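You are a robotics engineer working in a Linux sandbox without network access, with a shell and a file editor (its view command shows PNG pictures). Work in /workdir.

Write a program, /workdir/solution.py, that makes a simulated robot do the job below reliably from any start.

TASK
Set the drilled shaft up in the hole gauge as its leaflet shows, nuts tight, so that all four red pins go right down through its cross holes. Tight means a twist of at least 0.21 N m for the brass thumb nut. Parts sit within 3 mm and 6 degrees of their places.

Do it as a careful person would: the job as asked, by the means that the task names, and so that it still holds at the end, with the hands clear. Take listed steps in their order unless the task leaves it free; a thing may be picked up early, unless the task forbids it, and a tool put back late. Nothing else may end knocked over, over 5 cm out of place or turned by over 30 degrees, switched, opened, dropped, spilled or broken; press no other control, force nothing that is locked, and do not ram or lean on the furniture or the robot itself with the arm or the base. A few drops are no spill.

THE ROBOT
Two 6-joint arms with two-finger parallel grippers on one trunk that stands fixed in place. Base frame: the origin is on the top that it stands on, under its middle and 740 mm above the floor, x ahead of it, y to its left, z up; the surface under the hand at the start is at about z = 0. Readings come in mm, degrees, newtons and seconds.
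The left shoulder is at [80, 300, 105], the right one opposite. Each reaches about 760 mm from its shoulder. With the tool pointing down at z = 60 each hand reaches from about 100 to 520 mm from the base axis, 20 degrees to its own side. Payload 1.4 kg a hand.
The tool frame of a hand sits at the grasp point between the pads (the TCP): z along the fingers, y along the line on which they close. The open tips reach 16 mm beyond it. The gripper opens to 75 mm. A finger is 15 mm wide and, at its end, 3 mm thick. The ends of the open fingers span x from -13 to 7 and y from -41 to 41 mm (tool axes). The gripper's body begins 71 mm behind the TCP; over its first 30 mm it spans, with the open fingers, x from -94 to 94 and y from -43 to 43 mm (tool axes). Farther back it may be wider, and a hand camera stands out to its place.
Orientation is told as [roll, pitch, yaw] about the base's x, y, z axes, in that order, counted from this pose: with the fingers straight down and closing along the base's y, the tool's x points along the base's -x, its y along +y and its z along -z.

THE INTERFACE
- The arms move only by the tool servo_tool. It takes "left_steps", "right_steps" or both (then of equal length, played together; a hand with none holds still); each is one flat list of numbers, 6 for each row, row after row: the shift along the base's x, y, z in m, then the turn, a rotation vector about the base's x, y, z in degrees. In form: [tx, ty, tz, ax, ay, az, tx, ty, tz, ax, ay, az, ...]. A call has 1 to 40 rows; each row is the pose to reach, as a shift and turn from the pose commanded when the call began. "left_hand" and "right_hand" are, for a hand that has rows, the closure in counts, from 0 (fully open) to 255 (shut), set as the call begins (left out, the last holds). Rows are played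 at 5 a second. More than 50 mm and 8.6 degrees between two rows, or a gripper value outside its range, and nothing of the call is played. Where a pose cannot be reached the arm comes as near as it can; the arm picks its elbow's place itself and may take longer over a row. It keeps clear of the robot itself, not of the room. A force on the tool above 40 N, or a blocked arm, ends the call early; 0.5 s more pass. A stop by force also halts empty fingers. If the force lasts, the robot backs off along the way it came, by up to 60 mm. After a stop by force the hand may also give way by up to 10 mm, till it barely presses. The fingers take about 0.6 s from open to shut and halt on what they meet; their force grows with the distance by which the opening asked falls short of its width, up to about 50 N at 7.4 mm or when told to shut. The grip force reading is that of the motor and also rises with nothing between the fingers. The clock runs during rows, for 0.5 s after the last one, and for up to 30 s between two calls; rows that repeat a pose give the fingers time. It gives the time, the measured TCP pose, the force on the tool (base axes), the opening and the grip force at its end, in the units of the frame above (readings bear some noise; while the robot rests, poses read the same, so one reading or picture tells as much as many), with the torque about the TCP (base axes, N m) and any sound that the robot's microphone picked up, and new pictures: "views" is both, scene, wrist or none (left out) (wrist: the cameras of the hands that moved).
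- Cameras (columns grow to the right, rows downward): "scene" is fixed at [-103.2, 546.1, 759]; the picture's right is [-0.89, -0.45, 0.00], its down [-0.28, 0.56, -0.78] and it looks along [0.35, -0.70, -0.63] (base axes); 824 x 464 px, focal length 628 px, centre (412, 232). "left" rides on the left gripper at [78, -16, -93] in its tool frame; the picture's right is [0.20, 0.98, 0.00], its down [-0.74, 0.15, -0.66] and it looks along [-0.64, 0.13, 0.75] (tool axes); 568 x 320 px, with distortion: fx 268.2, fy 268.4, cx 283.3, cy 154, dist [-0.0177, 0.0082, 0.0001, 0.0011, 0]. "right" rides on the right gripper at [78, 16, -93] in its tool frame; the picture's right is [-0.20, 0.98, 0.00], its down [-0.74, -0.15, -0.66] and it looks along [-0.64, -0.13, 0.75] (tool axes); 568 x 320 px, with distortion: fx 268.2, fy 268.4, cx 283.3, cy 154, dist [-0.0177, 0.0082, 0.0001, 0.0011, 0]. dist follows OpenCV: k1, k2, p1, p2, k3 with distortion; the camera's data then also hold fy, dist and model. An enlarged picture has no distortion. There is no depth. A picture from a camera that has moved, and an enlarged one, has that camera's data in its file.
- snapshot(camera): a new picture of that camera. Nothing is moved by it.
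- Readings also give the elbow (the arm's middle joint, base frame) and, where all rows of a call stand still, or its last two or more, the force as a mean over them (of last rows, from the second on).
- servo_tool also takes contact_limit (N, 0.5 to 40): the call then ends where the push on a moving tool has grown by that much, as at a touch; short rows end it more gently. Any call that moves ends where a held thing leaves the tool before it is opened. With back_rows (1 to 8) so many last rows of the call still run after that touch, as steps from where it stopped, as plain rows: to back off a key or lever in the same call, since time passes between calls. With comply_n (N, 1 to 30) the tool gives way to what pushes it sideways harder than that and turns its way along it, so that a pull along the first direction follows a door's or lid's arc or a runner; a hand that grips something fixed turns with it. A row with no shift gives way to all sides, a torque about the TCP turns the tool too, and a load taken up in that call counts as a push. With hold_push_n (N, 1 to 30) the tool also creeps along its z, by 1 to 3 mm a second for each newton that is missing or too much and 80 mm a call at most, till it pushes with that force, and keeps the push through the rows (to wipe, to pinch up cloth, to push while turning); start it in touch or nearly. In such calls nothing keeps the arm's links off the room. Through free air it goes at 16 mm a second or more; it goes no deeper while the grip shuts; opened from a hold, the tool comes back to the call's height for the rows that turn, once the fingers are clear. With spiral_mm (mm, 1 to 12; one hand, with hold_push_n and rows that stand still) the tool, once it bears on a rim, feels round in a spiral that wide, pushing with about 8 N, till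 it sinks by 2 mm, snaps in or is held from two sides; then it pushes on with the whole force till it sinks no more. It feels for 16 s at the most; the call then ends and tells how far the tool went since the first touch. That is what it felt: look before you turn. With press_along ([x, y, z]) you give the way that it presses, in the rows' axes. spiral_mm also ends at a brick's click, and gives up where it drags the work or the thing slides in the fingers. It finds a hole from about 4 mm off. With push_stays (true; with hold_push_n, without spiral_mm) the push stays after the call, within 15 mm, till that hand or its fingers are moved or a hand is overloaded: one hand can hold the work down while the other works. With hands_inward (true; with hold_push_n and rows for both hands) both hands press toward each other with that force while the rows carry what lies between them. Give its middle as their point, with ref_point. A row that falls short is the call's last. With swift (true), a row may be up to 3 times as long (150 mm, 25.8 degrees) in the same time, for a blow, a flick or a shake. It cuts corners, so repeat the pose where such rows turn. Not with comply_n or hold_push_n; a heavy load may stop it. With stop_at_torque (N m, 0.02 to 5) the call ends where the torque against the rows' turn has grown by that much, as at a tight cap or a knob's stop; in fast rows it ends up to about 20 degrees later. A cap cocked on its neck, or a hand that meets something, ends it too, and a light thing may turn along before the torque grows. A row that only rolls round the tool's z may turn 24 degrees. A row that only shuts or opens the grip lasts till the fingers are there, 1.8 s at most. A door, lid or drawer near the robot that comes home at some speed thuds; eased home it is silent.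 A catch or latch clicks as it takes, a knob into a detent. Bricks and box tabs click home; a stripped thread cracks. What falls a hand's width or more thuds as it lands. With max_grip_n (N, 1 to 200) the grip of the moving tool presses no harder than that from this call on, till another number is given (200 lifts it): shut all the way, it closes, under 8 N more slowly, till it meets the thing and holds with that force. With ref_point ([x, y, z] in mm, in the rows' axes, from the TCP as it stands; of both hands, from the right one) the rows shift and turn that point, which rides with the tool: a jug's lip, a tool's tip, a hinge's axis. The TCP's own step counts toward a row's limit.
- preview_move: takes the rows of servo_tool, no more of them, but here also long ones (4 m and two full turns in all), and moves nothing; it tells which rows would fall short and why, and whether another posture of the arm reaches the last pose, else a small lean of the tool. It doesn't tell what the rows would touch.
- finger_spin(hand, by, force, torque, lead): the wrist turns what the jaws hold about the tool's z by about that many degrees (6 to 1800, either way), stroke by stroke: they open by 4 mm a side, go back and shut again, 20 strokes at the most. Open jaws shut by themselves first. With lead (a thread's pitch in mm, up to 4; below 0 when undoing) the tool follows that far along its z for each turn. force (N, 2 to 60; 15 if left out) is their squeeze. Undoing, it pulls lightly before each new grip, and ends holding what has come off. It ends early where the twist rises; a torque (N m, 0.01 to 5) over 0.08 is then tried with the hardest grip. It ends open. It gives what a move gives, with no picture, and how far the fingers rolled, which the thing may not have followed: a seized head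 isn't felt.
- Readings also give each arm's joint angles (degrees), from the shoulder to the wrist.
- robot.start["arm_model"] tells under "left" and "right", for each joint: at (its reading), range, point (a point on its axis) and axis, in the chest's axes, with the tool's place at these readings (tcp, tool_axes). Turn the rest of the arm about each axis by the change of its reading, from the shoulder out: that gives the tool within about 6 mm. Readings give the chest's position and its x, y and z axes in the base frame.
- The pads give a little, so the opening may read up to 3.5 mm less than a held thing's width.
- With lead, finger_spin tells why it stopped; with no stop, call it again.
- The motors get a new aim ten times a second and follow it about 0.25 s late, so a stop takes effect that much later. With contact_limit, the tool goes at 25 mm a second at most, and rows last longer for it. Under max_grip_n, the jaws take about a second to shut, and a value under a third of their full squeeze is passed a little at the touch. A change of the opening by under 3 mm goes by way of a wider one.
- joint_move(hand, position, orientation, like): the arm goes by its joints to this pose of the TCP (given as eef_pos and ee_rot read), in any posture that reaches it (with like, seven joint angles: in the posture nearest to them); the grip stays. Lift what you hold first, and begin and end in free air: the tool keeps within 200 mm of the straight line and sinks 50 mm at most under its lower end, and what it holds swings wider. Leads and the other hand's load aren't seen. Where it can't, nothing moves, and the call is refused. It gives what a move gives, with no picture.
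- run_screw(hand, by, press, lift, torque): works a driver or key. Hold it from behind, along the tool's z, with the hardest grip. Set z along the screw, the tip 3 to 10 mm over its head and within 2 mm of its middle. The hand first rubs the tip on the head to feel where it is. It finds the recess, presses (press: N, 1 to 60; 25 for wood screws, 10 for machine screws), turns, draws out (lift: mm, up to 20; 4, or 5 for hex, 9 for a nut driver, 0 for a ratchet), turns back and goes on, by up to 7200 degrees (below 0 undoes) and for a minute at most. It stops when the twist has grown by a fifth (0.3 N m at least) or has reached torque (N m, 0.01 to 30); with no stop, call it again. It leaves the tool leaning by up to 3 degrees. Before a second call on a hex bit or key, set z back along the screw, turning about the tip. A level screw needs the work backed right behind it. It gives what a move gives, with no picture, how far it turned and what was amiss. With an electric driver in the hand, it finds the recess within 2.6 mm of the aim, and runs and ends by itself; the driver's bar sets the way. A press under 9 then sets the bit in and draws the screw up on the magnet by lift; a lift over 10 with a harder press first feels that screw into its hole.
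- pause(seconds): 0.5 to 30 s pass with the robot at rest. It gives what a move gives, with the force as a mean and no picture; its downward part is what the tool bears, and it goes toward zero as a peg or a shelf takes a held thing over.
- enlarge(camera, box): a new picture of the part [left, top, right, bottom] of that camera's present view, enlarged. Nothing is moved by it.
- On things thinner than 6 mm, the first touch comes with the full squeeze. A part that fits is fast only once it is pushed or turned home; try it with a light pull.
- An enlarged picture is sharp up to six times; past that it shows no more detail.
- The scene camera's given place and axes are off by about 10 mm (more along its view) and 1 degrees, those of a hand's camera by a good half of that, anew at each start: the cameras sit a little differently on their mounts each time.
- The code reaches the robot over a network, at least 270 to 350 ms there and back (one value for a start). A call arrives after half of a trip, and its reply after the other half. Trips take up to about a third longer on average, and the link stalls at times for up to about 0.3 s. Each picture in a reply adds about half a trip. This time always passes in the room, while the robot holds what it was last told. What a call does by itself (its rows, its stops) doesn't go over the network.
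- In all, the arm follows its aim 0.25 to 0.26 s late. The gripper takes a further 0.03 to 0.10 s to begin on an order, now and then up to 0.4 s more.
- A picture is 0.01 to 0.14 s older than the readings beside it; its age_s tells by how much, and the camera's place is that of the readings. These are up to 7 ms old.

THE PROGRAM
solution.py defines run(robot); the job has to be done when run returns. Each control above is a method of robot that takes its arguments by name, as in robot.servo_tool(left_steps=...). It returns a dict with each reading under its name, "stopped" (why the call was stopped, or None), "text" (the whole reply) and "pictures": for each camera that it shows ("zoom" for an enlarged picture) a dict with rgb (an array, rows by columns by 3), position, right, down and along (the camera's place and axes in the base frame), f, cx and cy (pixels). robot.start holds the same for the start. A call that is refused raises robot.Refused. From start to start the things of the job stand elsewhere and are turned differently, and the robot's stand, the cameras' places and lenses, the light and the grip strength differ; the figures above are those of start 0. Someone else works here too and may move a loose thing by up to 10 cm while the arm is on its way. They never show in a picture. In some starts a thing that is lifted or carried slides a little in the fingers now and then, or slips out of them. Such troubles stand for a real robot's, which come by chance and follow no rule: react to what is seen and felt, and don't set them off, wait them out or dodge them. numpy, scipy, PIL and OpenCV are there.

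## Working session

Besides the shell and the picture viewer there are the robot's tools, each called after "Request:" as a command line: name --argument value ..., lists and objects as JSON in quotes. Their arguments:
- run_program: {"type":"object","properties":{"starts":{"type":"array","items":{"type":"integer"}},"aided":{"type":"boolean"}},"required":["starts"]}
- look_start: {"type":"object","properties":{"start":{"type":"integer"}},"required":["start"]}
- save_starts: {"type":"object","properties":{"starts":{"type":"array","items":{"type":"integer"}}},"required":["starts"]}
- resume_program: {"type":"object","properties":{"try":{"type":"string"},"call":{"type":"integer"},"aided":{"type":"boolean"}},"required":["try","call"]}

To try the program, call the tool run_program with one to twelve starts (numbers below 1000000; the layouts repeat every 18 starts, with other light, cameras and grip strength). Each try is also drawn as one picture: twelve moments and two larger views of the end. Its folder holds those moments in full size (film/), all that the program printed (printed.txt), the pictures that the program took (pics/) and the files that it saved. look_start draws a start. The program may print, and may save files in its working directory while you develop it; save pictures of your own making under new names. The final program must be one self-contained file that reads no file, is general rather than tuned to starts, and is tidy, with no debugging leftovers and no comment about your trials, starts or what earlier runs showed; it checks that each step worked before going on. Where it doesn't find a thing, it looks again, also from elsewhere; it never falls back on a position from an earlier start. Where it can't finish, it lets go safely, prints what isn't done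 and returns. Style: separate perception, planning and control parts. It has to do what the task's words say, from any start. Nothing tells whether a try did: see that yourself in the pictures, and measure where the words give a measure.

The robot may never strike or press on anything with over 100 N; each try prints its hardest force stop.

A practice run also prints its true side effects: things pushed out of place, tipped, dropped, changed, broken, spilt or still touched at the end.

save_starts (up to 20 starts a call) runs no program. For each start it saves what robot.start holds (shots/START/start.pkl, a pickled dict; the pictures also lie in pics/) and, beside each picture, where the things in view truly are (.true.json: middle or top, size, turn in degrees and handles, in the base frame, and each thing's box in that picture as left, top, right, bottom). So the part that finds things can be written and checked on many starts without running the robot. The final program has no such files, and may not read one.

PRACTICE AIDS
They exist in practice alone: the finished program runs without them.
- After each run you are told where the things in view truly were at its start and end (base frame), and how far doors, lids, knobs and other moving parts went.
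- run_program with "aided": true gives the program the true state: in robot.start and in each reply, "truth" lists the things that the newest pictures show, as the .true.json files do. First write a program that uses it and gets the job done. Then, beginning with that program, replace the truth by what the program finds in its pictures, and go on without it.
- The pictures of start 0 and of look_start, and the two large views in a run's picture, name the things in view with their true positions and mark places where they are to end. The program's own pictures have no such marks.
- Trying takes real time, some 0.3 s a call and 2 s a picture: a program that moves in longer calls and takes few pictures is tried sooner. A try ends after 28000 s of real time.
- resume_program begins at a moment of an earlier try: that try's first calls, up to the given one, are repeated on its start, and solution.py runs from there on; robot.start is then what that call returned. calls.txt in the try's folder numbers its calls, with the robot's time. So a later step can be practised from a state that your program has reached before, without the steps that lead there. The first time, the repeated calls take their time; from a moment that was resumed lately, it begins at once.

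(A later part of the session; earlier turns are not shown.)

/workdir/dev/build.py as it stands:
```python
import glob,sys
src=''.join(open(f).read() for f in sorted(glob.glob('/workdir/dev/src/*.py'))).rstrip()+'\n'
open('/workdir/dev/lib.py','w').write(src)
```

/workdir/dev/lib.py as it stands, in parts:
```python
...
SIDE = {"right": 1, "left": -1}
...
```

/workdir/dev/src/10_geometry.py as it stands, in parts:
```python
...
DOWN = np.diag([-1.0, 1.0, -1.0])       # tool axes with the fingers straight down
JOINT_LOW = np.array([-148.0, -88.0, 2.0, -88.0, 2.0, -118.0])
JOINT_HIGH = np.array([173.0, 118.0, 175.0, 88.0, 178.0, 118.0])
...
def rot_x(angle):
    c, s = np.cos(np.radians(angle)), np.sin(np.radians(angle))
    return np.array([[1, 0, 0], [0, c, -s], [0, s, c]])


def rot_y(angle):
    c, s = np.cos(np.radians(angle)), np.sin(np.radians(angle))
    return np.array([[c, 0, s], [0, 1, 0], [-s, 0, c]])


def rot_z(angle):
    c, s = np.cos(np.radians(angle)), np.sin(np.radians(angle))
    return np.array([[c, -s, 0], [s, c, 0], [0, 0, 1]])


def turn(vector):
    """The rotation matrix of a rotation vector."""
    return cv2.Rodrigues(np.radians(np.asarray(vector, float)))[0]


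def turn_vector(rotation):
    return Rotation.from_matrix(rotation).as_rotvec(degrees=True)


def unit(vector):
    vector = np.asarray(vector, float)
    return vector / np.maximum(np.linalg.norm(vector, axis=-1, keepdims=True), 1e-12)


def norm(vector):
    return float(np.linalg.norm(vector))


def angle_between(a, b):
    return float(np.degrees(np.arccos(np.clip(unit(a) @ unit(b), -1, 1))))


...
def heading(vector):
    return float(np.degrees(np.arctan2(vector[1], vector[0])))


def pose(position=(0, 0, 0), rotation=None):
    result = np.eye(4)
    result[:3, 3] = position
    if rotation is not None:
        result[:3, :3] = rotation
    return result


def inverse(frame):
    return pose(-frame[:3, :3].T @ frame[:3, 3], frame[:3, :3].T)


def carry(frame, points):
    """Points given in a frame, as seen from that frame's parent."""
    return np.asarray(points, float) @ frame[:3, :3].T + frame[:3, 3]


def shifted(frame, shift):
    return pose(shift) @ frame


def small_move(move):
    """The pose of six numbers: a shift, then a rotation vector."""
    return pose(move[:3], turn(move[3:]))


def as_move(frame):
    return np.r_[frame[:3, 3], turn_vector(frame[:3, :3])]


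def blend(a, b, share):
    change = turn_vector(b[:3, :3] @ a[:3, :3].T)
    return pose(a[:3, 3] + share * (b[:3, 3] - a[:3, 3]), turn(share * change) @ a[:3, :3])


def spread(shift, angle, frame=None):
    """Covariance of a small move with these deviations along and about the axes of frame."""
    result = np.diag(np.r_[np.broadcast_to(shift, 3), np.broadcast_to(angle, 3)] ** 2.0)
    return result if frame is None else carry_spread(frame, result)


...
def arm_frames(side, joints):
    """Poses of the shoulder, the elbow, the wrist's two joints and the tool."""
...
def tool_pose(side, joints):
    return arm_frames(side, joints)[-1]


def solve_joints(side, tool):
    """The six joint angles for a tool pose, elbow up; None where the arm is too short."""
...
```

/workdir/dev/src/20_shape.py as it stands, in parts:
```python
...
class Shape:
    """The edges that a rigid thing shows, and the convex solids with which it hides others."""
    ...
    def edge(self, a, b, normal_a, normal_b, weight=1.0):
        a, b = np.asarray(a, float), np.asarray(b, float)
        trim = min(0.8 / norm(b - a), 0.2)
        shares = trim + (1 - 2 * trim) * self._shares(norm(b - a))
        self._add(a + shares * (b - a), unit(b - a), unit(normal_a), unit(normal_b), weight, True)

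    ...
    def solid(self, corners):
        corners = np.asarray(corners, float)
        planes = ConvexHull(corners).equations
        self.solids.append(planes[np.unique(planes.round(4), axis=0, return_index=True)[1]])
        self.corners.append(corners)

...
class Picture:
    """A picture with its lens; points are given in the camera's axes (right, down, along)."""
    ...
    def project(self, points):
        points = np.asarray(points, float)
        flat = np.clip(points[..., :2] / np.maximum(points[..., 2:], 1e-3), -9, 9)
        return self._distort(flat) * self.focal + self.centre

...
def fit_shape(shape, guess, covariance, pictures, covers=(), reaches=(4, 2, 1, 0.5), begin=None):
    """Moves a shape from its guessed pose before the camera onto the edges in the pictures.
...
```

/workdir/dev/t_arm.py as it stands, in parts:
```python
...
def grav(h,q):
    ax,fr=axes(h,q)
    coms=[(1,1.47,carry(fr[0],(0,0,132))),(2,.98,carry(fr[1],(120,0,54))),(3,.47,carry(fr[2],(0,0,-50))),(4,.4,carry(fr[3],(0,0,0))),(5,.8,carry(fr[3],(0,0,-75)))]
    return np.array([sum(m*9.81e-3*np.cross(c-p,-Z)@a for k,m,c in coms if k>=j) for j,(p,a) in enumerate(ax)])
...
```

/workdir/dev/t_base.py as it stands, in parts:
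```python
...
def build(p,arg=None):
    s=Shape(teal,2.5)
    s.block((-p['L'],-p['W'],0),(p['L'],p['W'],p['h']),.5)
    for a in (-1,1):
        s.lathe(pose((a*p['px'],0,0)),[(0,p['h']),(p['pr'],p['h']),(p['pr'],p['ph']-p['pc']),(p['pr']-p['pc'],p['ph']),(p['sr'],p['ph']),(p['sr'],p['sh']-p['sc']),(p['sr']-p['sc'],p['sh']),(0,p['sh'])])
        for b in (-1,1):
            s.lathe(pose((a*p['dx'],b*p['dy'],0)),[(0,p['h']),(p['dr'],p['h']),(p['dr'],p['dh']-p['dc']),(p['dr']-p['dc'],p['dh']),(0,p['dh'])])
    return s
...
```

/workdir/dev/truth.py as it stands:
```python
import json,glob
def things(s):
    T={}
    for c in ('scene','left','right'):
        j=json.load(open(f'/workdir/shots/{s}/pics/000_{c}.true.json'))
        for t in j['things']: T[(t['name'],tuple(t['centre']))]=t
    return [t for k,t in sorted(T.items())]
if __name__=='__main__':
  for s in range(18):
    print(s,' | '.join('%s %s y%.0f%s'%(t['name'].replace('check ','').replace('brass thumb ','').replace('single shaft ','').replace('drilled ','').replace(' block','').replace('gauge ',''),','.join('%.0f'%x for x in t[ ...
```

View /workdir/pics/a.png

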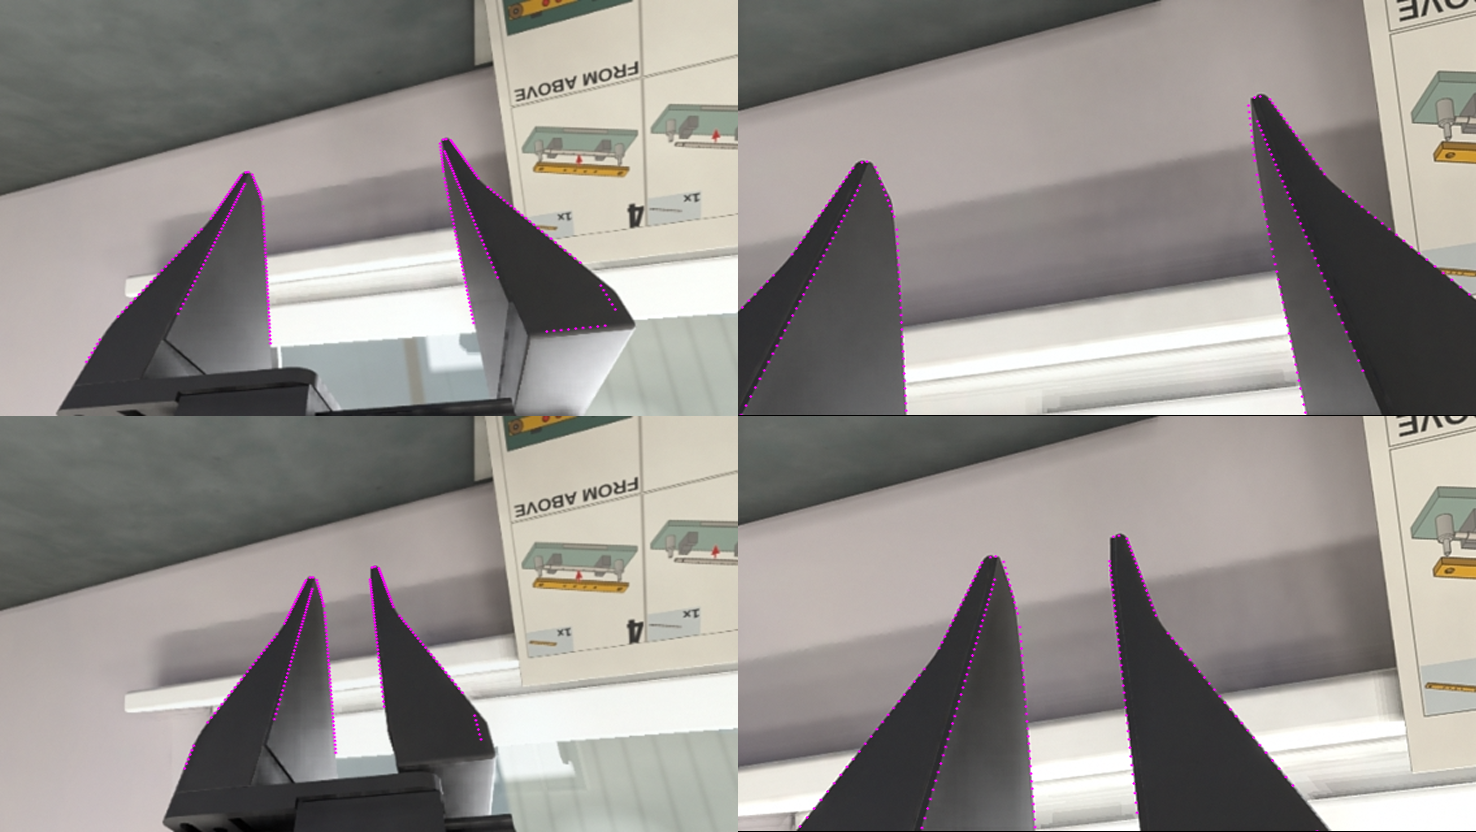

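```bash
cd /workdir/dev; cat > t_arm2.py <<'E'
from dbg import *
from t_arm import grav,obs
fpar,mounts=pickle.load(open('finger2.pkl','rb'))
keys=sorted({(o['s'],o['h']) for o in obs})
for o in obs: o['qa']=solve_joints(o['h'],o['tool']);o['g']=grav(o['h'],o['qa']);o['dir']=np.clip((solve_joints(o['h'],o['cmd'])-o['qa'])/.3,-1,1)
def trial(name,sig,verbose=False):
  R=[]
  for key in keys:
    O=[o for o in obs if (o['s'],o['h'])==key];h=key[1]
    def res(y,w=True):
        x=y*sig;r=[]
        for o in O:
            q=o['qa']+x[:6]+x[6:12]*o['g']+x[24:30]*o['dir']+x[30:36]*(o['qa']-[0,30,75,60,90,0])/100
            S=pose((60,-300*SIDE[h],0));cam=S@small_move(x[18:24])@inverse(S)@tool_pose(h,q)@mounts[key]@small_move(x[12:18])
            r.append(as_move(inverse(o['T'])@inverse(cam)@o['B']))
        r=np.array(r)
        return np.r_[(r/[.6,.6,.6,.2,.2,.2]).ravel(),y] if w else r
    s=least_squares(res,np.zeros(36));x=s.x*sig;R.append(res(s.x,False))
    if verbose: print(key,'off',x[:6],'sag',x[7:11],'mnt',x[12:18],'B',x[18:23],'\n     lash',x[24:30],'gain',x[30:36])
  print(name,np.vstack(R).std(0))
b=lambda off=2,sag=0,m=(.7,.25),B=(8,0),lash=0,gain=0:np.r_[[off]*6,[0,sag,sag,sag,sag,0],[m[0]]*3,[m[1]]*3,[B[0]]*3,B[1],B[1],0,[lash]*6,[gain]*6]
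trial('off',b());trial('sag',b(sag=.5));trial('sag+tilt',b(sag=.5,B=(8,1)));trial('sag+lash',b(sag=.5,lash=.3),1);trial('all',b(sag=.5,lash=.3,gain=1,B=(8,1),m=(2,.5)),1)
E
time python3 t_arm2.py
```

```text
off [0.66 0.78 0.82 0.24 0.26 0.2 ]
sag [0.62 0.72 0.82 0.22 0.25 0.2 ]
sag+tilt [0.59 0.63 0.61 0.21 0.19 0.19]
(0, 'right') off [ 0.61 -0.57 -1.59 -0.55  1.26 -1.56] sag [ 0.08  0.35 -0.06 -0.96] mnt [-0.11  0.68 -1.55 -0.15  0.03  0.02] B [-3.02  2.57 -1.84 -0.   -0.  ] 
     lash [-0.07  0.01  0.04 -0.04  0.   -0.05] gain [0. 0. 0. 0. 0. 0.]
(4, 'left') off [-0.71  0.02 -1.99 -2.45 -0.56 -0.25] sag [ 0.03  0.27 -0.19  0.57] mnt [-0.18 -0.98 -1.12 -0.08 -0.06  0.05] B [-16.06   1.21  -1.96  -0.    -0.  ] 
     lash [-0.17 -0.05 -0.01  0.03 -0.08 -0.01] gain [0. 0. 0. 0. 0. 0.]
(4, 'right') off [-0.34 -0.13 -2.67  1.42  0.48  0.11] sag [0.03 0.33 0.04 0.33] mnt [ 0.16 -0.08 -1.63 -0.18  0.01 -0.07] B [-0.2   0.93 -5.74  0.   -0.  ] 
     lash [-0.12 -0.05 -0.04 -0.05 -0.01 -0.03] gain [0. 0. 0. 0. 0. 0.]
(11, 'left') off [-1.3   0.04 -1.92 -0.52 -1.71  1.75] sag [ 0.04  0.3  -0.24  0.23] mnt [-0.16 -0.74 -1.72 -0.11 -0.05  0.01] B [-9.68  2.82 -2.49 -0.    0.  ] 
     lash [-0.13 -0.05 -0.03  0.01 -0.06 -0.05] gain [0. 0. 0. 0. 0. 0.]
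(11, 'right') off [-1.64 -0.02 -2.54 -1.49 -1.2  -3.38] sag [ 0.05  0.5   0.13 -0.06] mnt [ 0.38 -0.52 -1.35 -0.17  0.03 -0.18] B [-10.85   4.18  -0.75   0.    -0.  ] 
     lash [-0.11 -0.04 -0.03 -0.01 -0.02  0.01] gain [0. 0. 0. 0. 0. 0.]
(12, 'left') off [-0.23 -0.33 -0.88  2.2  -0.05 -0.64] sag [ 0.05  0.26 -0.02  0.  ] mnt [ 0.24 -0.56 -1.29 -0.1  -0.05 -0.08] B [ 9.12  0.52 -1.62 -0.   -0.  ] 
     lash [-0.13 -0.02  0.05  0.04 -0.06 -0.  ] gain [0. 0. 0. 0. 0. 0.]
(12, 'right') off [-0.21 -0.05 -0.47  1.48  0.74  0.81] sag [-0.01  0.2   0.19 -0.14] mnt [ 0.29 -0.47 -1.4  -0.23 -0.03 -0.13] B [ 5.98 -0.19 -1.94  0.    0.  ] 
     lash [-0.12  0.   -0.    0.02 -0.03 -0.02] gain [0. 0. 0. 0. 0. 0.]
sag+lash [0.56 0.64 0.81 0.22 0.25 0.17]
(0, 'right') off [ 0.28  0.82 -1.    0.18  1.38 -1.75] sag [ 0.    0.3  -0.04  0.14] mnt [ 0.06  1.49 -2.74 -0.14  0.06 -0.11] B [ 1.65  3.29 -4.91  0.04 -1.18] 
     lash [-0.05  0.01  0.02 -0.03 -0.04 -0.02] gain [-0.44  1.   -0.78 -1.99 -0.8  -0.07]
(4, 'left') off [-0.46 -0.42 -0.68 -3.2  -0.79  0.29] sag [ 0.02  0.28 -0.08  0.14] mnt [-0.24  0.36 -1.46  0.06 -0.04 -0.01] B [-10.91   1.34  -0.5    0.21  -0.54] 
     lash [-0.19 -0.02  0.01  0.02 -0.08 -0.02] gain [ 0.29 -0.13 -0.72  0.2  -0.63 -0.06]
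(4, 'right') off [ 0.27  0.17 -0.97  1.16  0.15  0.65] sag [0.07 0.07 0.24 0.27] mnt [-0.01  1.01 -2.37 -0.15 -0.01  0.04] B [ 5.1  -0.37 -6.75  0.15 -0.96] 
     lash [-0.14 -0.05 -0.03 -0.05 -0.02 -0.04] gain [-0.17 -0.01  0.52  0.86 -0.89  0.02]
(11, 'left') off [-0.5  -0.43  0.78 -1.39 -2.37  3.01] sag [ 0.06  0.17 -0.02  0.25] mnt [-0.16  2.59 -2.65  0.15  0.03 -0.2 ] B [ 3.84  2.42 -3.5  -0.12 -1.66] 
     lash [-0.21 -0.01 -0.02 -0.   -0.1  -0.03] gain [ 0.49  0.32 -0.06  0.88 -0.88 -0.23]
(11, 'right') off [-0.46  0.76 -0.24 -0.9  -1.85 -2.14] sag [0.05 0.03 0.15 0.19] mnt [-0.27  1.19 -2.32 -0.11  0.09 -0.05] B [-1.27  0.22 -5.71 -0.04 -1.64] 
     lash [-0.15 -0.02 -0.01 -0.02 -0.03 -0.01] gain [-0.2   0.    0.14  0.02 -0.93  0.  ]
(12, 'left') off [ 0.54 -0.63  0.23  1.68 -0.6   0.31] sag [0.09 0.23 0.05 0.14] mnt [ 0.68  1.79 -2.14  0.11 -0.08 -0.21] B [17.3   1.66 -1.68  0.12 -1.16] 
     lash [-0.17  0.04  0.12  0.09 -0.07  0.01] gain [-0.09  0.09  0.3   0.53 -0.59 -0.31]
(12, 'right') off [0.41 0.14 1.12 1.02 0.34 1.49] sag [0.01 0.04 0.32 0.06] mnt [ 0.43  1.55 -2.17 -0.03 -0.08 -0.03] B [12.36 -1.48 -2.73  0.09 -1.06] 
     lash [-0.14  0.01  0.02  0.02 -0.04  0.  ] gain [-0.03  0.25  0.21  0.72 -0.29 -0.15]
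all [0.49 0.51 0.57 0.2  0.18 0.12]
real	0m33.815s
user	0m33.953s
sys	0m0.028s
```

```bash
cd /workdir/dev; python3 - <<'E'
from truth import *
import collections
B={s:(286.6,-60) for s in range(18)};B.update({10:(287,-10),12:(287,-10),5:(237,-10),1:(287,-110),16:(286,-260),0:(287,-360),8:(287,-360)})
D=collections.defaultdict(list)
for s in range(18):
    for t in things(s):
        if not any(w in t['name'] for w in('check pin','vee','brass thumb','gauge bar','drilled','holder','single')):
            D[(t['name'],round((t['centre'][0]-B[s][0])/4)*4,round((t['centre'][1]-B[s][1])/4)*4,tuple(t['size']),tuple(t['foot_top_z']),t['yaw'],t['tilt'])].append(s)
for k in sorted(D): print(k,D[k])
E
```

```text
('bronze bush', -84, 316, (22.0, 22.0, 18.0), (8.0, 27.0), 90.0, 0) [6]
('feed roller', -24, 372, (30.0, 30.0, 22.0), (8.0, 30.0), 90.0, 0) [2, 3, 4, 7, 9, 11, 13, 14, 15, 17]
('feed roller leaflet', 284, 568, (420.0, 193.0, 265.0), (0.0, 265.0), -90.0, 0) [16]
('feed unit base', -24, 568, (180.0, 80.0, 126.0), (0.0, 126.0), -90.0, 0) [16]
('hole gauge base', 0, 0, (250.0, 90.0, 77.0), (0.0, 77.0), -90.0, 0) [0, 8, 16]
('kitting board', 4, 372, (152.0, 224.0, 33.0), (0.0, 33.0), -90.0, 0) [1, 2, 3, 4, 5, 6, 7, 9, 10, 11, 12, 13, 14, 15, 17]
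('long pillar', 96, 316, (16.0, 16.0, 88.0), (8.0, 96.0), 90.0, 0) [1, 2, 3, 4, 5, 6, 7, 9, 10, 11, 12, 13, 14, 15, 17]
('long pillar', 96, 824, (16.0, 16.0, 88.0), (8.0, 96.0), 90.0, 0) [0]
('roller shaft', 96, 428, (10.0, 10.0, 130.0), (10.0, 140.0), 90.0, 0) [1, 2, 3, 4, 5, 6, 7, 9, 10, 11, 12, 13, 14, 15, 16, 17]
('roller shaft', 96, 712, (10.0, 10.0, 130.0), (10.0, 140.0), 90.0, 0) [0, 8, 16]
('short sleeve', -24, 428, (18.0, 18.0, 30.0), (8.0, 38.0), 90.0, 0) [1, 2]
('short sleeve', -24, 712, (18.0, 18.0, 30.0), (8.0, 38.0), 90.0, 0) [8]
('thumb nut', 36, 316, (30.0, 30.0, 16.0), (8.0, 24.0), 90.0, 0) [1, 2, 4, 5, 7, 9, 10, 11, 12, 13, 14, 15, 17]
('toothed pulley', 36, 428, (26.0, 26.0, 14.0), (8.0, 22.0), 90.0, 0) [1, 2, 3, 4, 7, 9, 10, 11, 12, 13, 14, 15, 16, 17]
('toothed pulley', 36, 712, (26.0, 26.0, 14.0), (8.0, 22.0), 90.0, 0) [0, 8]
('top plate', 96, 568, (164.0, 40.0, 10.0), (0.0, 10.0), -90.0, 0) [0, 6, 8, 16]
```

```bash
cd /workdir/dev; cat > src/25_hand.py <<'E'


# ======================================================================================
# Perception: the robot's own hands and arms
# ======================================================================================

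OPEN = 75.0
MOUNTS = {"right": small_move([77.9, 15.75, -93.5, -29.44, -36.2, 96.93]),
          "left": small_move([77.7, -16.25, -94.7, -34.25, -27.9, 74.75])}
# Sections of a finger: place along the tool's z, far end along its x, thickness.
FINGER = np.array([(14.0, -8.0, 3.0), (-13.4, -32.0, 7.7), (-50.8, -72.0, 23.3), (-64.0, -85.0, 23.3)])
FINGER_FRONT = 6.3


def finger_shape(opening):
    """The edges of the fingers that the hand's camera sees, and the solids that block its view."""
    shape = Shape(pitch=1.5)
    for sign in (1, -1):
        def corner(x, y, z):
            return np.array([x, sign * (y + opening / 2), z])
        tip, tip_out, heel = corner(6.2, -0.5, 13.4), corner(6.2, 3.0, 13.4), corner(-8.1, -0.3, 10.9)
        kink, shoulder, root = corner(6.3, 7.7, -13.4), corner(6.3, 23.3, -50.8), corner(6.3, 23.3, -63.0)
        inward, outward = -sign * Y, sign * Y + 0.3 * Z
        shape.edge(tip_out, kink, X, outward)
        shape.edge(kink + 0.05 * (shoulder - kink), shoulder + 0.05 * (kink - shoulder), X, outward)
        shape.edge(shoulder - 2 * Z, root + 2 * Z, X, sign * Y)
        shape.edge(tip, tip_out, X, Z, 2)
        shape.edge(tip - 6 * Z + 0.35 * sign * Y, corner(6.5, 3.1, -50.6), X, inward, 0.4)
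        shape.edge(tip, heel, inward, Z)
        shape.edge(heel, corner(-46.5, 1.9, -32.3), inward, 0.7 * Z - X)
        if sign > 0:
            shape.edge(root - 2 * Y, root - 16 * Y, X, -Z)
    return shape


def finger_cover(opening):
    cover = Shape()
    for sign in (1, -1):
        for sections in zip(FINGER, FINGER[1:]):
            cover.solid([(x, sign * (opening / 2 + y), z) for z, back, thickness in sections
                         for x in (back, FINGER_FRONT) for y in ((14 - z) / 30 - 0.4, thickness)])
    cover.solid(list(itertools.product((-94, 9), (-48, 48), (-100, -62))))
    return cover


def hand_spheres(opening):
    """Spheres (middle, radius) that wrap the hand, in the tool's frame."""
    rows = []
    for z in (16, 12, 7, 1, -6, -13, -21, -30, -40, -51, -62):
        back, thickness = (np.interp(-z, -FINGER[:, 0], FINGER[:, k]) for k in (1, 2))
        if z == 16:
            back = 0
        places = np.linspace(back, FINGER_FRONT, 2 + int((FINGER_FRONT - back) / (6 + (16 - z) / 8)))
        for x, y, sign in itertools.product(places, (0, thickness), (1, -1)):
            rows.append((x, sign * (opening / 2 + y), z, 0.05 * (16 - z)))
    rows += [(x, y, -86, 22) for x in (-76, -44, -12) for y in (-28, 0, 28)]
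    rows += [(-44, 0, -115, 42), (15, 0, -108, 16), (45, 0, -102, 16), (80, -12, -96, 24), (80, 12, -96, 24)]
    return np.array(rows, float)


class ArmModel:
    """Where a hand and its camera truly are, and the motor angles that take them to a place."""

    # Joint offsets, sag of four joints per N m, move of the arm's foot, move of the camera.
    USUAL = np.r_[0, 0, -1, 0, 0, 0, 0.04, 0.25, 0.1, 0.3, np.zeros(12)]
    SPREAD = np.r_[[2] * 6, 0.04, 0.15, 0.15, 0.3, 10, 10, 6, 1, 1, 1, [0.6] * 3, [0.2] * 3]

    def __init__(self, side):
        self.side = side
        self.foot = np.array([60.0, -300.0 * SIDE[side], 0.0])
        self.seen_mount = MOUNTS[side]
        self._set(self.USUAL)

    def _set(self, errors):
        self.offsets, self.sag = errors[:6], errors[6:10]
        self.stand = pose(self.foot) @ small_move(errors[10:16]) @ pose(-self.foot)
        self.stand_back = inverse(self.stand)
        self.mount = self.seen_mount @ small_move(errors[16:])

    def _bend(self, joints):
        _, shoulder, elbow, wrist, lean, _ = np.radians(joints)
        pitch = shoulder + elbow + wrist
        at_wrist = 1.7 * np.sin(pitch)
        at_elbow = at_wrist + 5.3 * np.sin(shoulder + elbow - 0.24)
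        loads = (at_elbow + 8.8 * np.sin(shoulder), at_elbow, at_wrist, -0.6 * np.cos(lean) * np.cos(pitch))
        bend = self.offsets.copy()
        bend[1:5] += self.sag * loads
        return bend

    def tool(self, joints):
        return self.stand @ tool_pose(self.side, joints + self._bend(joints))

    def camera(self, joints):
        return self.tool(joints) @ self.mount

    def joints(self, tool, margin=-np.inf):
        """Motor angles for a tool pose; None unless all are at least margin inside their ranges."""
        true = solve_joints(self.side, self.stand_back @ tool)
        if true is None:
            return None
        joints = true - self._bend(true - self._bend(true - self.offsets))
        return joints if joint_margin(joints) >= margin else None

    def spheres(self, joints, carried):
        """Spheres that wrap the wrist, and those that it carries (given in the tool's frame)."""
        _, _, wrist, roll, tool = (self.stand @ f for f in arm_frames(self.side, joints + self._bend(joints)))
        return np.vstack([np.c_[carry(tool, carried[:, :3]), carried[:, 3]],
                          np.r_[wrist[:3, 3], 45], np.r_[roll[:3, 3], 48]])

    def find_mount(self, picture):
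        """Places the camera on the hand by the open fingers in its picture; gives the fit's score."""
        shape, usual = finger_shape(OPEN), MOUNTS[self.side]
        doubt = spread((3.5, 4.0, 6.5), 0.5, usual)
        fits = [fit_shape(shape, inverse(usual), doubt, [picture], (), (6, 3, 1.5), inverse(usual @ pose(shift)))
                for shift in itertools.product((-5, 5), (-8, 0, 8), (-6, 6))]
        best = fit_shape(shape, inverse(usual), doubt, [picture], (), (2, 1, 0.6),
                         max(fits, key=lambda fit: fit.support).pose)
        self.mount = self.seen_mount = inverse(best.pose)
        return best.score

    def calibrate(self, landmark, sightings):
        """Fits the arm's errors to sightings (motor angles, pose before the camera) of a landmark."""
        def misses(scaled):
            self._set(self.USUAL + scaled * self.SPREAD)
            moves = [as_move(inverse(self.camera(joints) @ seen) @ landmark) for joints, seen in sightings]
            return np.r_[(np.array(moves) / (0.7, 0.7, 0.7, 0.25, 0.25, 0.25)).ravel(), scaled]

        solution = least_squares(misses, np.zeros(len(self.USUAL)), loss="soft_l1", f_scale=2, ftol=1e-4)
        return float(np.sqrt(np.mean(misses(solution.x)[:6 * len(sightings)] ** 2)))
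E
cat >> src/10_geometry.py <<'E'


def joint_margin(joints):
    return float(min((joints - JOINT_LOW).min(), (JOINT_HIGH - joints).min()))
E
cat > src/50_routes.py <<'E'


# ======================================================================================
# Planning: free space, routes and viewpoints
# ======================================================================================

MARGIN = 3.0        # kept from the ends of the joints' ranges


class Obstacles:
    """The table and boxes with rounded upright edges, each given as (pose, half sizes, radius)."""

    def __init__(self, boxes):
        backs = np.array([inverse(box[0]) for box in boxes])
        self.turns, self.shifts = backs[:, :3, :3].transpose(0, 2, 1), backs[:, None, :3, 3]
        self.radii = np.array([[box[2]] for box in boxes], float)
        self.cores = np.array([[box[1]] for box in boxes], float) - self.radii[..., None] * (1, 1, 0)

    def _distances(self, points, chosen=slice(None)):
        gaps = np.abs(points @ self.turns[chosen] + self.shifts[chosen]) - self.cores[chosen]
        x, y, z = gaps[..., 0], gaps[..., 1], gaps[..., 2]
        flat = np.hypot(np.maximum(x, 0), np.maximum(y, 0)) + np.minimum(np.maximum(x, y), 0) - self.radii[chosen]
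        return np.hypot(np.maximum(flat, 0), np.maximum(z, 0)) + np.minimum(np.maximum(flat, z), 0)

    def clearance(self, spheres, table=0.0):
        """The least gap to the spheres, with the table taken as lying at that height."""
        least = (spheres[:, 2] - spheres[:, 3]).min() - table
        middle = spheres[:, :3].mean(0)
        size = (np.linalg.norm(spheres[:, :3] - middle, axis=1) + spheres[:, 3]).max()
        near = self._distances(middle[None])[:, 0] - size < min(least, 40)
        if near.any():
            least = min(least, (self._distances(spheres[:, :3], near) - spheres[:, 3]).min())
        return float(min(least, 40))


def upright_box(low, high, radius=0.0, frame=np.eye(4)):
    low, high = np.array(low, float), np.array(high, float)
    return frame @ pose((low + high) / 2), (high - low) / 2, radius


def upright_cylinder(x, y, radius, low, high):
    return upright_box((x - radius, y - radius, low), (x + radius, y + radius, high), radius)


ROBOT_BOXES = [upright_cylinder(60, y, 50, 0, 200) for y in (-300, 300)] + [upright_cylinder(0, 0, 58, 0, 160),
                                                                            upright_cylinder(-30, 0, 45, 160, 400)]


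def leaning(model, tool):
    """Motor angles for a tool pose, leant outward about the TCP as far as the arm's reach asks."""
    axis = unit(np.cross(tool[:3, 3] - model.foot, Z))
    for lean in range(0, 60, 3):
        joints = model.joints(pose(tool[:3, 3], turn(lean * axis) @ tool[:3, :3]), MARGIN - 1)
        if joints is not None:
            return joints
    return None


def straight(model, start, goal, step=10.0):
    """Motor angles along the straight way between two tool poses; None if it leaves the reach."""
    count = 1 + int(norm(goal[:3, 3] - start[:3, 3]) / step)
    postures = [leaning(model, blend(start, goal, (i + 1) / count)) for i in range(count)]
    return None if any(joints is None for joints in postures) else postures


def route(model, start, goal, obstacles, carried):
    """Legs of motor angles that go up, across and down, as low as leaves room; None if none does."""
    ends = [model.tool(joints) for joints in (start, goal)]
    rooms = [obstacles.clearance(model.spheres(joints, carried)) for joints in (start, goal)]

    def spare_room(joints):
        place = model.tool(joints)[:3, 3]
        wanted = min(25, *(room + 0.25 * norm(place - end[:3, 3]) for room, end in zip(rooms, ends)))
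        return obstacles.clearance(model.spheres(joints, carried)) - wanted + 2

    best, most = None, -15
    for height in (0, 70, 100, 130, 160, 200, 250, 300):
        climbs = [straight(model, end, shifted(end, (height - end[2, 3]) * Z), 20) if height > end[2, 3] + 5 else []
                  for end in ends]
        if None in climbs:
            continue
        up, down = [start] + climbs[0], climbs[1][::-1] + [goal]
        across = list(np.linspace(up[-1], down[0], 2 + int(np.abs((up[-1] - down[0]) * (3, 3, 3, 2, 2, 1)).max() / 9)))
        spare = min(map(spare_room, up[1:] + across + down[:-1]))
        if spare > most:
            best, most = [leg for leg in (up, across, down) if len(leg) > 1], spare
        if spare >= 0:
            break
    return best


def viewpoints(model, target, distance):
    """Motor angles, with the line of sight, that bring a point into the free part of the picture."""
    azimuth = rot_z(heading(target - model.foot))
    for pitch, lean, yaw in itertools.product(range(-60, 31, 15), range(-45, 46, 15), range(-120, 121, 30)):
        rotation = azimuth @ rot_y(pitch) @ rot_x(lean) @ rot_z(yaw) @ DOWN
        sight = rotation @ model.mount[:3, :3] @ unit((0, -0.22, 1))
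        if sight[2] < -0.55:
            joints = model.joints(pose(target - distance * sight - rotation @ model.mount[:3, 3], rotation), MARGIN + 2)
            if joints is not None:
                yield joints, sight


def best_viewpoint(model, target, distance, obstacles, start, shunned=()):
    """A steep view of a point that is soon reached, along another line than the shunned ones."""
    def cost(candidate):
        joints, sight = candidate
        return (angle_between(sight, -Z) + 0.08 * np.abs(joints - start).sum()
                + 2 * sum(max(0, 35 - angle_between(sight, other)) for other in shunned))

    hand = hand_spheres(OPEN)
    for further in (0, 40, 100):
        for joints, sight in sorted(viewpoints(model, np.asarray(target, float), distance + further), key=cost):
            if obstacles.clearance(model.spheres(joints, hand)) > 20:
                return joints, sight
    return None, None


def varied_viewpoints(model, target, obstacles, start, count):
    """Postures as unlike each other as may be that all show a point, in a short order."""
    hand = hand_spheres(OPEN)
    free = np.array([joints for distance in (210, 290) for joints, _ in viewpoints(model, target, distance)
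                     if abs(joints[4] - 90) < 40 and obstacles.clearance(model.spheres(joints, hand)) > 20])
    if len(free) < count:
        return list(free)
    scaled = free * (2, 1, 1, 1, 1.3, 0.6)
    picked = [int(np.abs(free - start).sum(1).argmin())]
    while len(picked) < count:
        picked.append(int(np.linalg.norm(scaled[:, None] - scaled[picked], axis=2).min(1).argmax()))
    tour = [start]
    while picked:
        picked.sort(key=lambda i: -np.abs(free[i] - tour[-1]).max())
        tour.append(free[picked.pop()])
    return tour[1:]
E
cat > src/60_control.py <<'E'


# ======================================================================================
# Control
# ======================================================================================

# The angle by which friction lets each joint rest off its command; the signs keep the TCP quiet.
SLACK = np.array([0.35, 0.7, -0.8, 0.5, 0.55, 0.4])


class Trouble(Exception):
    """A step did not go as planned."""


class View:
    """What a hand's camera shows from one posture: its whole picture and enlarged parts."""

    def __init__(self, arm):
        self.pictures = [Picture(arm.reply["pictures"][arm.side])]
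        self.joints, self.opening, self.model = arm.joints, arm.opening, arm.model
        self.fingers = finger_cover(arm.opening)

    @property
    def camera(self):
        return self.model.camera(self.joints)

    @property
    def hand_cover(self):
        return self.fingers, inverse(self.model.mount), 1.0


class Arm:
    """Moves one arm by motor angles, and shakes its joints free of friction where it must be exact."""

    def __init__(self, robot, side):
        self.robot, self.side, self.model = robot, side, ArmModel(side)
        self._take(robot.start)
        self.command = self.read

    def _take(self, reply):
        self.reply = reply
        angles = Rotation.from_euler("xyz", reply[self.side + "_ee_rot"], degrees=True)
        self.read = pose(reply[self.side + "_eef_pos"], angles.as_matrix() @ DOWN)
        self.joints = solve_joints(self.side, self.read)
        self.opening = reply[self.side + "_gripper_width"]

    @property
    def tool(self):
        return self.model.tool(self.joints)

    @property
    def aim(self):
        return solve_joints(self.side, self.command)

    def play(self, postures, opening=None, look=False, **options):
        """Plays one row for each posture; gives whether that ran to its end."""
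        if opening is not None:
            options[self.side + "_hand"] = int(np.clip(round((75.2 - opening) / 0.2955), 0, 255))
        for first in range(0, len(postures), 40):
            tools = [tool_pose(self.side, joints) for joints in postures[first:first + 40]]
            rows = [np.r_[(tool[:3, 3] - self.command[:3, 3]) / 1000, turn_vector(tool[:3, :3] @ self.command[:3, :3].T)]
                    for tool in tools]
            if look and first + 40 >= len(postures):
                options["views"] = "wrist"
            self._take(self.robot.servo_tool(**{self.side + "_steps": np.ravel(rows).tolist()}, **options))
            self.command = self.read if self.reply["stopped"] else tools[-1]
            if self.reply["stopped"]:
                return False
        return True

    def timed(self, leg, pace):
        """Postures along a leg, at most pace mm apart, that begin and end gently."""
        dense = np.vstack([np.linspace(a, b, 4)[:-1] for a, b in zip(leg, leg[1:])] + [leg[-1]])
        tools = [tool_pose(self.side, joints) for joints in dense]
        moves = [as_move(inverse(a) @ b) for a, b in zip(tools, tools[1:])]
        effort = np.r_[0, np.cumsum([max(norm(m[:3]) / pace, norm(m[3:]) / 7.5) + 1e-6 for m in moves])]
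        count = int(1.3 * effort[-1]) + 1
        shares = np.arange(1, count + 1) / count
        eased = effort[-1] * (shares - 0.3 * np.sin(2 * np.pi * shares) / (2 * np.pi))
        return list(np.column_stack([np.interp(eased, effort, column) for column in dense.T]))

    def follow(self, legs, pace=40, **options):
        legs = [[self.aim] + list(legs[0])] + list(legs[1:])
        postures = [joints for leg in legs for joints in self.timed(leg, pace)]
        if not self.play(postures + postures[-1:] * (2 if options.get("look") else 0), **options):
            raise Trouble("the %s arm was stopped: %s" % (self.side, self.reply["stopped"]))

    def shake(self, postures, strengths, **options):
        rows = [joints + (-1) ** i * strength * SLACK for i, (joints, strength) in enumerate(zip(postures, strengths))]
        return self.play(rows + [postures[-1]], **options)

    def zoom(self, view, points, most=5.0):
        """Adds an enlarged picture around points (before the camera) to a view."""
        whole = view.pictures[0]
        pixels = np.clip(whole.project(points), 0, whole.size)
        share = np.clip(((pixels.max(0) - pixels.min(0) + 14) / whole.size).max(), 1 / most, 0.9)
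        size = (share * whole.size).astype(int)
        corner = np.clip((pixels.max(0) + pixels.min(0) - size) / 2, 1, whole.size - size - 1).astype(int)
        reply = self.robot.enlarge(camera=self.side, box=np.r_[corner, corner + size].tolist())
        view.pictures.append(Picture(reply["pictures"]["zoom"]))
E
python3 build.py; cat > e2.py <<'E'
from dbg import *
import t_base,truth
BY={s:(286.6,-60) for s in range(18)};BY.update({10:(287,-10),12:(287,-10),5:(237,-10),1:(287,-110),16:(286,-260),0:(287,-360),8:(287,-360)})
def which(robot):
    sc=robot.start['pictures']['scene']['position']
    for s in range(18):
        if np.allclose(json.load(open(f'/workdir/shots/{s}/pics/000_scene.json'))['position'],sc,atol=.3): return s
def pack(v,**k):
    for p in v.pictures: p.rgb=p.rgb.astype(np.uint8)
    return dict(pics=v.pictures,joints=v.joints,opening=v.opening,side=v.model.side,**k)
def run(robot):
    s=which(robot);G=pose((*BY[s],0),rot_z(-90));log=[]
    room=[upright_box((-300,0,0),(300,30,330),0,G@pose((0,185,0),rot_x(-25))),upright_box((-900,0,0),(-330,30,330),0,G@pose((0,185,0),rot_x(-25))),upright_box((-900,-130,0),(-294,130,145),0,G)]
    unknown=Obstacles(ROBOT_BOXES+room+[upright_box((100,-900,0),(480,900,85))]);low=Obstacles(ROBOT_BOXES+room+[upright_box((100,-900,0),(480,900,40)),upright_box((-125,-45,0),(125,45,80),0,G)])
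    hand=hand_spheres(75);arms={h:Arm(robot,h) for h in SIDE}
    base=t_base.build(dict(h=15.1,px=101.4,pr=10,ph=50.2,pc=1.5,sr=4,sh=74.4,sc=.9,dx=61,dy=13,dr=3,dh=23,dc=1,L=125,W=45))
    PARK=np.array([-35,-15,85,80,90,0.])
    def go(a,q,ob,**k):
        a.follow(route(a.model,a.aim,q,ob,hand),**k)
    for a in arms.values():
        a.follow([straight(a.model,a.tool,shifted(a.tool,(-10,0,90)))]);go(a,PARK,unknown)
    for h,a in arms.items():
        if h=='left' and G[1,3]<-200: continue
        V=[]
        for q in varied_viewpoints(a.model,G[:3,3]+15*Z,unknown,a.aim,9):
            go(a,q,unknown,look=True);V.append(View(a))
        mean=Picture(a.reply['pictures'][h]);mean.rgb=np.mean([v.pictures[0].rgb for v in V],0)
        sc=a.model.find_mount(mean);S=[]
        for v in V:
            f=fit_shape(base,inverse(v.camera)@G,spread(8,4,inverse(G)@a.model.tool(v.joints)),v.pictures,[v.hand_cover],(30,15,8,4,2,1))
            if f.score>.7: S.append((v.joints,f.pose))
            log.append(pack(v,what='cal',fit=f))
        print(h,'mount',sc,as_move(inverse(MOUNTS[h])@a.model.mount),len(S),a.model.calibrate(G,S),a.model.offsets,a.model.sag,as_move(a.model.stand))
        for x,y in itertools.product((-130,110),(330,110) if h=='right' else (-110,-230) ):
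            for _ in (0,):
                q,sight=best_viewpoint(a.model,carry(G,(y,x,0)),320,unknown,a.aim)
                if q is not None: go(a,q,unknown,look=True);log.append(pack(View(a),what='survey'))
        if s in (11,3):
          for t in truth.things(s):
            c=np.array(t['centre'])
            if any(w in t['name'] for w in('check pin','vee','brass thumb','gauge bar','drilled')) and (c[1]>0)==(h=='left'):
              for off in ((0,) if t['size'][0]<100 else (-85,0,85)):
                p=c+rot_z(t['yaw'])@(off,0,0);sh=[]
                for k in range(3 if t['size'][0]<100 else 2):
                    q,sight=best_viewpoint(a.model,p,190,low,a.aim,sh)
                    if q is None: continue
                    sh+=[sight,sight];go(a,q,low,look=True);v=View(a);a.zoom(v,carry(inverse(v.camera),p+32*np.r_[np.eye(3),-np.eye(3)]),6);log.append(pack(v,what=t))
          if h=='right':
            for off in (-80,80):
                p=carry(G,(off,0,35));sh=[]
                for k in range(3):
                    q,sight=best_viewpoint(a.model,p,190,low,a.aim,sh)
                    sh+=[sight,sight];go(a,q,low,look=True);v=View(a);a.zoom(v,carry(inverse(v.camera),p+40*np.r_[np.eye(3),-np.eye(3)]),6);log.append(pack(v,what='base'))
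        go(a,PARK,unknown)
    pickle.dump((log,{h:a.model for h,a in arms.items()},G),open('log.pkl','wb'))
E
cat > ../solution.py <<'E'
import sys
sys.path.insert(0,'/workdir/dev')
from e2 import run
E
cat ../shots/3/pics/000_scene.json | head -c 400; python3 - <<'E'
from dbg import *
import time
m=ArmModel('right');G=pose((287,-60,0),rot_z(-90))
room=[upright_box((-300,0,0),(300,30,330),0,G@pose((0,185,0),rot_x(-25)))]
ob=Obstacles(ROBOT_BOXES+room+[upright_box((100,-900,0),(480,900,85))]);hand=hand_spheres(75);print(hand.shape)
P=np.array([-35,-15,85,80,90,0.]);print(m.tool(P)[:3,3]);t=time.time();q0=P
Q=varied_viewpoints(m,G[:3,3]+15*Z,ob,P,9);print(time.time()-t)
for q in Q:
    r=route(m,q0,q,ob,hand);q0=q;print(q,m.tool(q)[:3,3],[len(l) for l in r],time.time()-t)
for x,y in itertools.product((-130,110),(330,110)):
    q,s=best_viewpoint(m,carry(G,(y,x,0)),320,ob,q0);print(q,s,m.tool(q)[:3,3],time.time()-t)
E
```

```text
{"position": [-206.3, 368.3, 893.7], "right": [-0.6934, -0.7205, 0.0], "down": [-0.5793, 0.5575, -0.5947], "along": [0.4285, -0.4124, -0.804], "f": 610.2, "cx": 412.0, "cy": 232.0, "age_s": 0.028}(250, 4)
[ 258.99 -439.33  267.89]
0.07829666137695312
[15.82  4.83 97.97 81.   56.93 -6.1 ] [ 263.08 -152.46  157.72] [18] 0.08298969268798828
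[ 52.87 -33.15 128.63  54.    93.14  35.44] [ 176.64 -118.8   132.7 ] [14] 0.08695459365844727
[ 12.75 -39.77 141.32  46.02  53.37  90.65] [ 224.72 -124.97  161.25] [3, 15] 0.10602784156799316
[ 29.96  -1.62  97.82  73.11  71.31 103.03] [283.25 -63.09 186.66] [16] 0.11044073104858398
[ 67.16  -0.86  98.44  73.07 109.34 111.07] [199.39 -10.61 154.19] [14] 0.11429905891418457
[ 80.19   4.71 100.2   80.73 122.81 -20.56] [200.88 -88.97 160.72] [4, 16, 3] 0.13988661766052246
[ 80.33 -46.03 146.1   47.45 126.57 -90.76] [ 222.26 -146.94  148.19] [18] 0.1446218490600586
[ 41.52 -34.77 130.09  54.12  87.46 -94.4 ] [ 266.17 -166.19  148.34] [14] 0.14845538139343262
[  62.01   -7.01  103.42   72.52  108.48 -104.3 ] [277.93 -88.08 184.17] [11] 0.15165281295776367AttributeError: 'NoneType' object has no attribute 'radians'

The above exception was the direct cause of the following exception:

Traceback (most recent call last):
  File "<stdin>", line 11, in <module>
  File "/workdir/dev/lib.py", line 522, in tool
    return self.stand @ tool_pose(self.side, joints + self._bend(joints))
                                                      ~~~~~~~~~~^^^^^^^^
  File "/workdir/dev/lib.py", line 512, in _bend
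    _, shoulder, elbow, wrist, lean, _ = np.radians(joints)
                                         ~~~~~~~~~~^^^^^^^^
TypeError: loop of ufunc does not support argument 0 of type NoneType which has no callable radians method
```

```bash
cd /workdir/dev; sed -i 's/for further in (0, 40, 100):/for further in (0, -40, 40, -80, 100, -120):/' src/50_routes.py; python3 build.py; python3 - <<'E'
from dbg import *
import time
m=ArmModel('right');G=pose((287,-60,0),rot_z(-90))
room=[upright_box((-300,0,0),(300,30,330),0,G@pose((0,185,0),rot_x(-25)))]
ob=Obstacles(ROBOT_BOXES+room+[upright_box((100,-900,0),(480,900,85))]);hand=hand_spheres(75)
P=np.array([-35,-15,85,80,90,0.])
for x,y in itertools.product((100,160,220,280,400),(-500,-390,-300,-170,0)):
    q,s=best_viewpoint(m,(x,y,0),320,ob,P)
    print(x,y,None if q is None else (q.round(),round(angle_between(s,-Z)),m.camera(q)[:3,3].round(),round(norm(m.camera(q)[:3,3]-(x,y,0)))))
E
```

```text
100 -500 (array([-66., -33., 115.,  83.,  93., 102.]), 29, array([ 239., -429.,  280.]), 320)
100 -390 (array([-132.,    9.,  132.,   81.,   73.,   48.]), 29, array([  58., -478.,  175.]), 200)
100 -300 None
100 -170 (array([ 43., -22., 126.,  83.,  77.,  59.]), 14, array([  55., -132.,  233.]), 240)
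100 0 (array([ 38.,  -8., 112.,  77.,  49.,  67.]), 13, array([133., -67., 311.]), 320)
160 -500 (array([-53., -29., 114.,  80.,  93., 100.]), 29, array([ 275., -395.,  280.]), 320)
160 -390 (array([-72., -22., 126.,  83.,  77.,  59.]), 14, array([ 213., -366.,  233.]), 240)
160 -300 None
160 -170 (array([ 27., -16., 123.,  80.,  76.,  64.]), 14, array([ 132., -119.,  233.]), 240)
160 0 (array([ 55.,  -4.,  97.,  77.,  71., 103.]), 8, array([131.,  31., 317.]), 320)
220 -500 (array([-73., -15., 106.,  80.,  71.,  98.]), 8, array([ 262., -493.,  317.]), 320)
220 -390 (array([-64., -30., 124.,  82.,  69.,  84.]), 8, array([ 252., -370.,  277.]), 280)
220 -300 (array([-26., -17., 123.,  80.,  77.,  63.]), 14, array([ 243., -246.,  233.]), 240)
220 -170 (array([ 51., -33., 115.,  82.,  93., 102.]), 29, array([ 92., -81., 280.]), 320)
220 0 (array([ 47.,   1.,  92.,  76.,  72., 104.]), 8, array([197.,  36., 317.]), 320)
280 -500 (array([-60.,  -8., 100.,  77.,  71., 102.]), 8, array([ 320., -486.,  317.]), 320)
280 -390 (array([-46., -19., 108.,  82.,  70.,  96.]), 8, array([ 313., -363.,  317.]), 320)
280 -300 (array([ 11., -30., 114.,  81.,  93., 101.]), 29, array([ 237., -150.,  280.]), 320)
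280 -170 (array([  9., -16., 106.,  80.,  71.,  98.]), 8, array([ 279., -127.,  317.]), 320)
280 0 (array([ 40.,   8.,  85.,  76.,  72., 106.]), 8, array([262.,  39., 317.]), 320)
400 -500 (array([-43.,  12.,  79.,  77.,  72., 107.]), 8, array([ 437., -478.,  317.]), 320)
400 -390 (array([-30.,   3.,  89.,  76.,  72., 105.]), 8, array([ 429., -359.,  317.]), 320)
400 -300 (array([-15.,   1.,  92.,  76.,  72., 104.]), 8, array([ 421., -263.,  317.]), 320)
400 -170 (array([  7.,   6.,  87.,  76.,  72., 106.]), 8, array([ 406., -128.,  317.]), 320)
400 0 (array([ 30.,  27.,  59.,  81.,  72., 109.]), 8, array([391.,  42., 317.]), 320)
```

```bash
cd /workdir/dev; python3 - <<'E'
import re
s=open('src/50_routes.py').read()
s=s.replace('''def viewpoints(model, target, distance):
    """Motor angles, with the line of sight, that bring a point into the free part of the picture."""''','''def viewpoints(model, target, distance, spot=FREE_SPOTS[0]):
    """Motor angles, with the line of sight, that bring a point to a spot of the picture."""''')
s=s.replace("unit((0, -0.22, 1))","unit(spot)")
s=s.replace('''    for further in (0, -40, 40, -80, 100, -120):
        for joints, sight in sorted(viewpoints(model, np.asarray(target, float), distance + further), key=cost):''','''    for further, spot in itertools.product((0, -40, 40, -80, 100), FREE_SPOTS):
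        for joints, sight in sorted(viewpoints(model, np.asarray(target, float), distance + further, spot), key=cost):''')
s=s.replace('''ranges
''','''ranges
FREE_SPOTS = [(0, -0.22, 1), (0.5, -0.25, 1), (-0.5, -0.25, 1)]     # lines of sight past the fingers
''',1)
open('src/50_routes.py','w').write(s)
E
python3 build.py; python3 - <<'E'
from dbg import *
import time
m=ArmModel('right');G=pose((287,-60,0),rot_z(-90))
room=[upright_box((-300,0,0),(300,30,330),0,G@pose((0,185,0),rot_x(-25)))]
ob=Obstacles(ROBOT_BOXES+room+[upright_box((100,-900,0),(480,900,85))]);hand=hand_spheres(75)
P=np.array([-35,-15,85,80,90,0.])
for x,y in itertools.product((100,160),(-500,-390,-300,-170,0)):
    q,s=best_viewpoint(m,(x,y,0),320,ob,P)
    print(x,y,None if q is None else (q.round(),round(angle_between(s,-Z)),m.camera(q)[:3,3].round(),round(norm(m.camera(q)[:3,3]-(x,y,0)))))
E
```

```text
100 -500 (array([-66., -33., 115.,  83.,  93., 102.]), 29, array([ 239., -429.,  280.]), 320)
100 -390 (array([ -52.,  -31.,  113.,   83.,   94., -107.]), 24, array([  68., -515.,  293.]), 320)
100 -300 (array([-34., -13., 119.,  82.,  78.,  56.]), 31, array([ 243., -274.,  239.]), 280)
100 -170 (array([ 90., -21., 108.,  82., 109., -73.]), 16, array([ 190., -165.,  307.]), 320)
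100 0 (array([ 38.,  -8., 112.,  77.,  49.,  67.]), 13, array([133., -67., 311.]), 320)
160 -500 (array([-53., -29., 114.,  80.,  93., 100.]), 29, array([ 275., -395.,  280.]), 320)
160 -390 (array([-25., -21., 108.,  82., 109., -73.]), 16, array([ 127., -474.,  307.]), 320)
160 -300 (array([  14.,  -30.,  113.,   82.,   94., -107.]), 24, array([ 261., -380.,  293.]), 320)
160 -170 (array([ 97., -25., 115.,  79., 122., -74.]), 3, array([ 178., -164.,  319.]), 320)
160 0 (array([ 55.,  -4.,  97.,  77.,  71., 103.]), 8, array([131.,  31., 317.]), 320)
```

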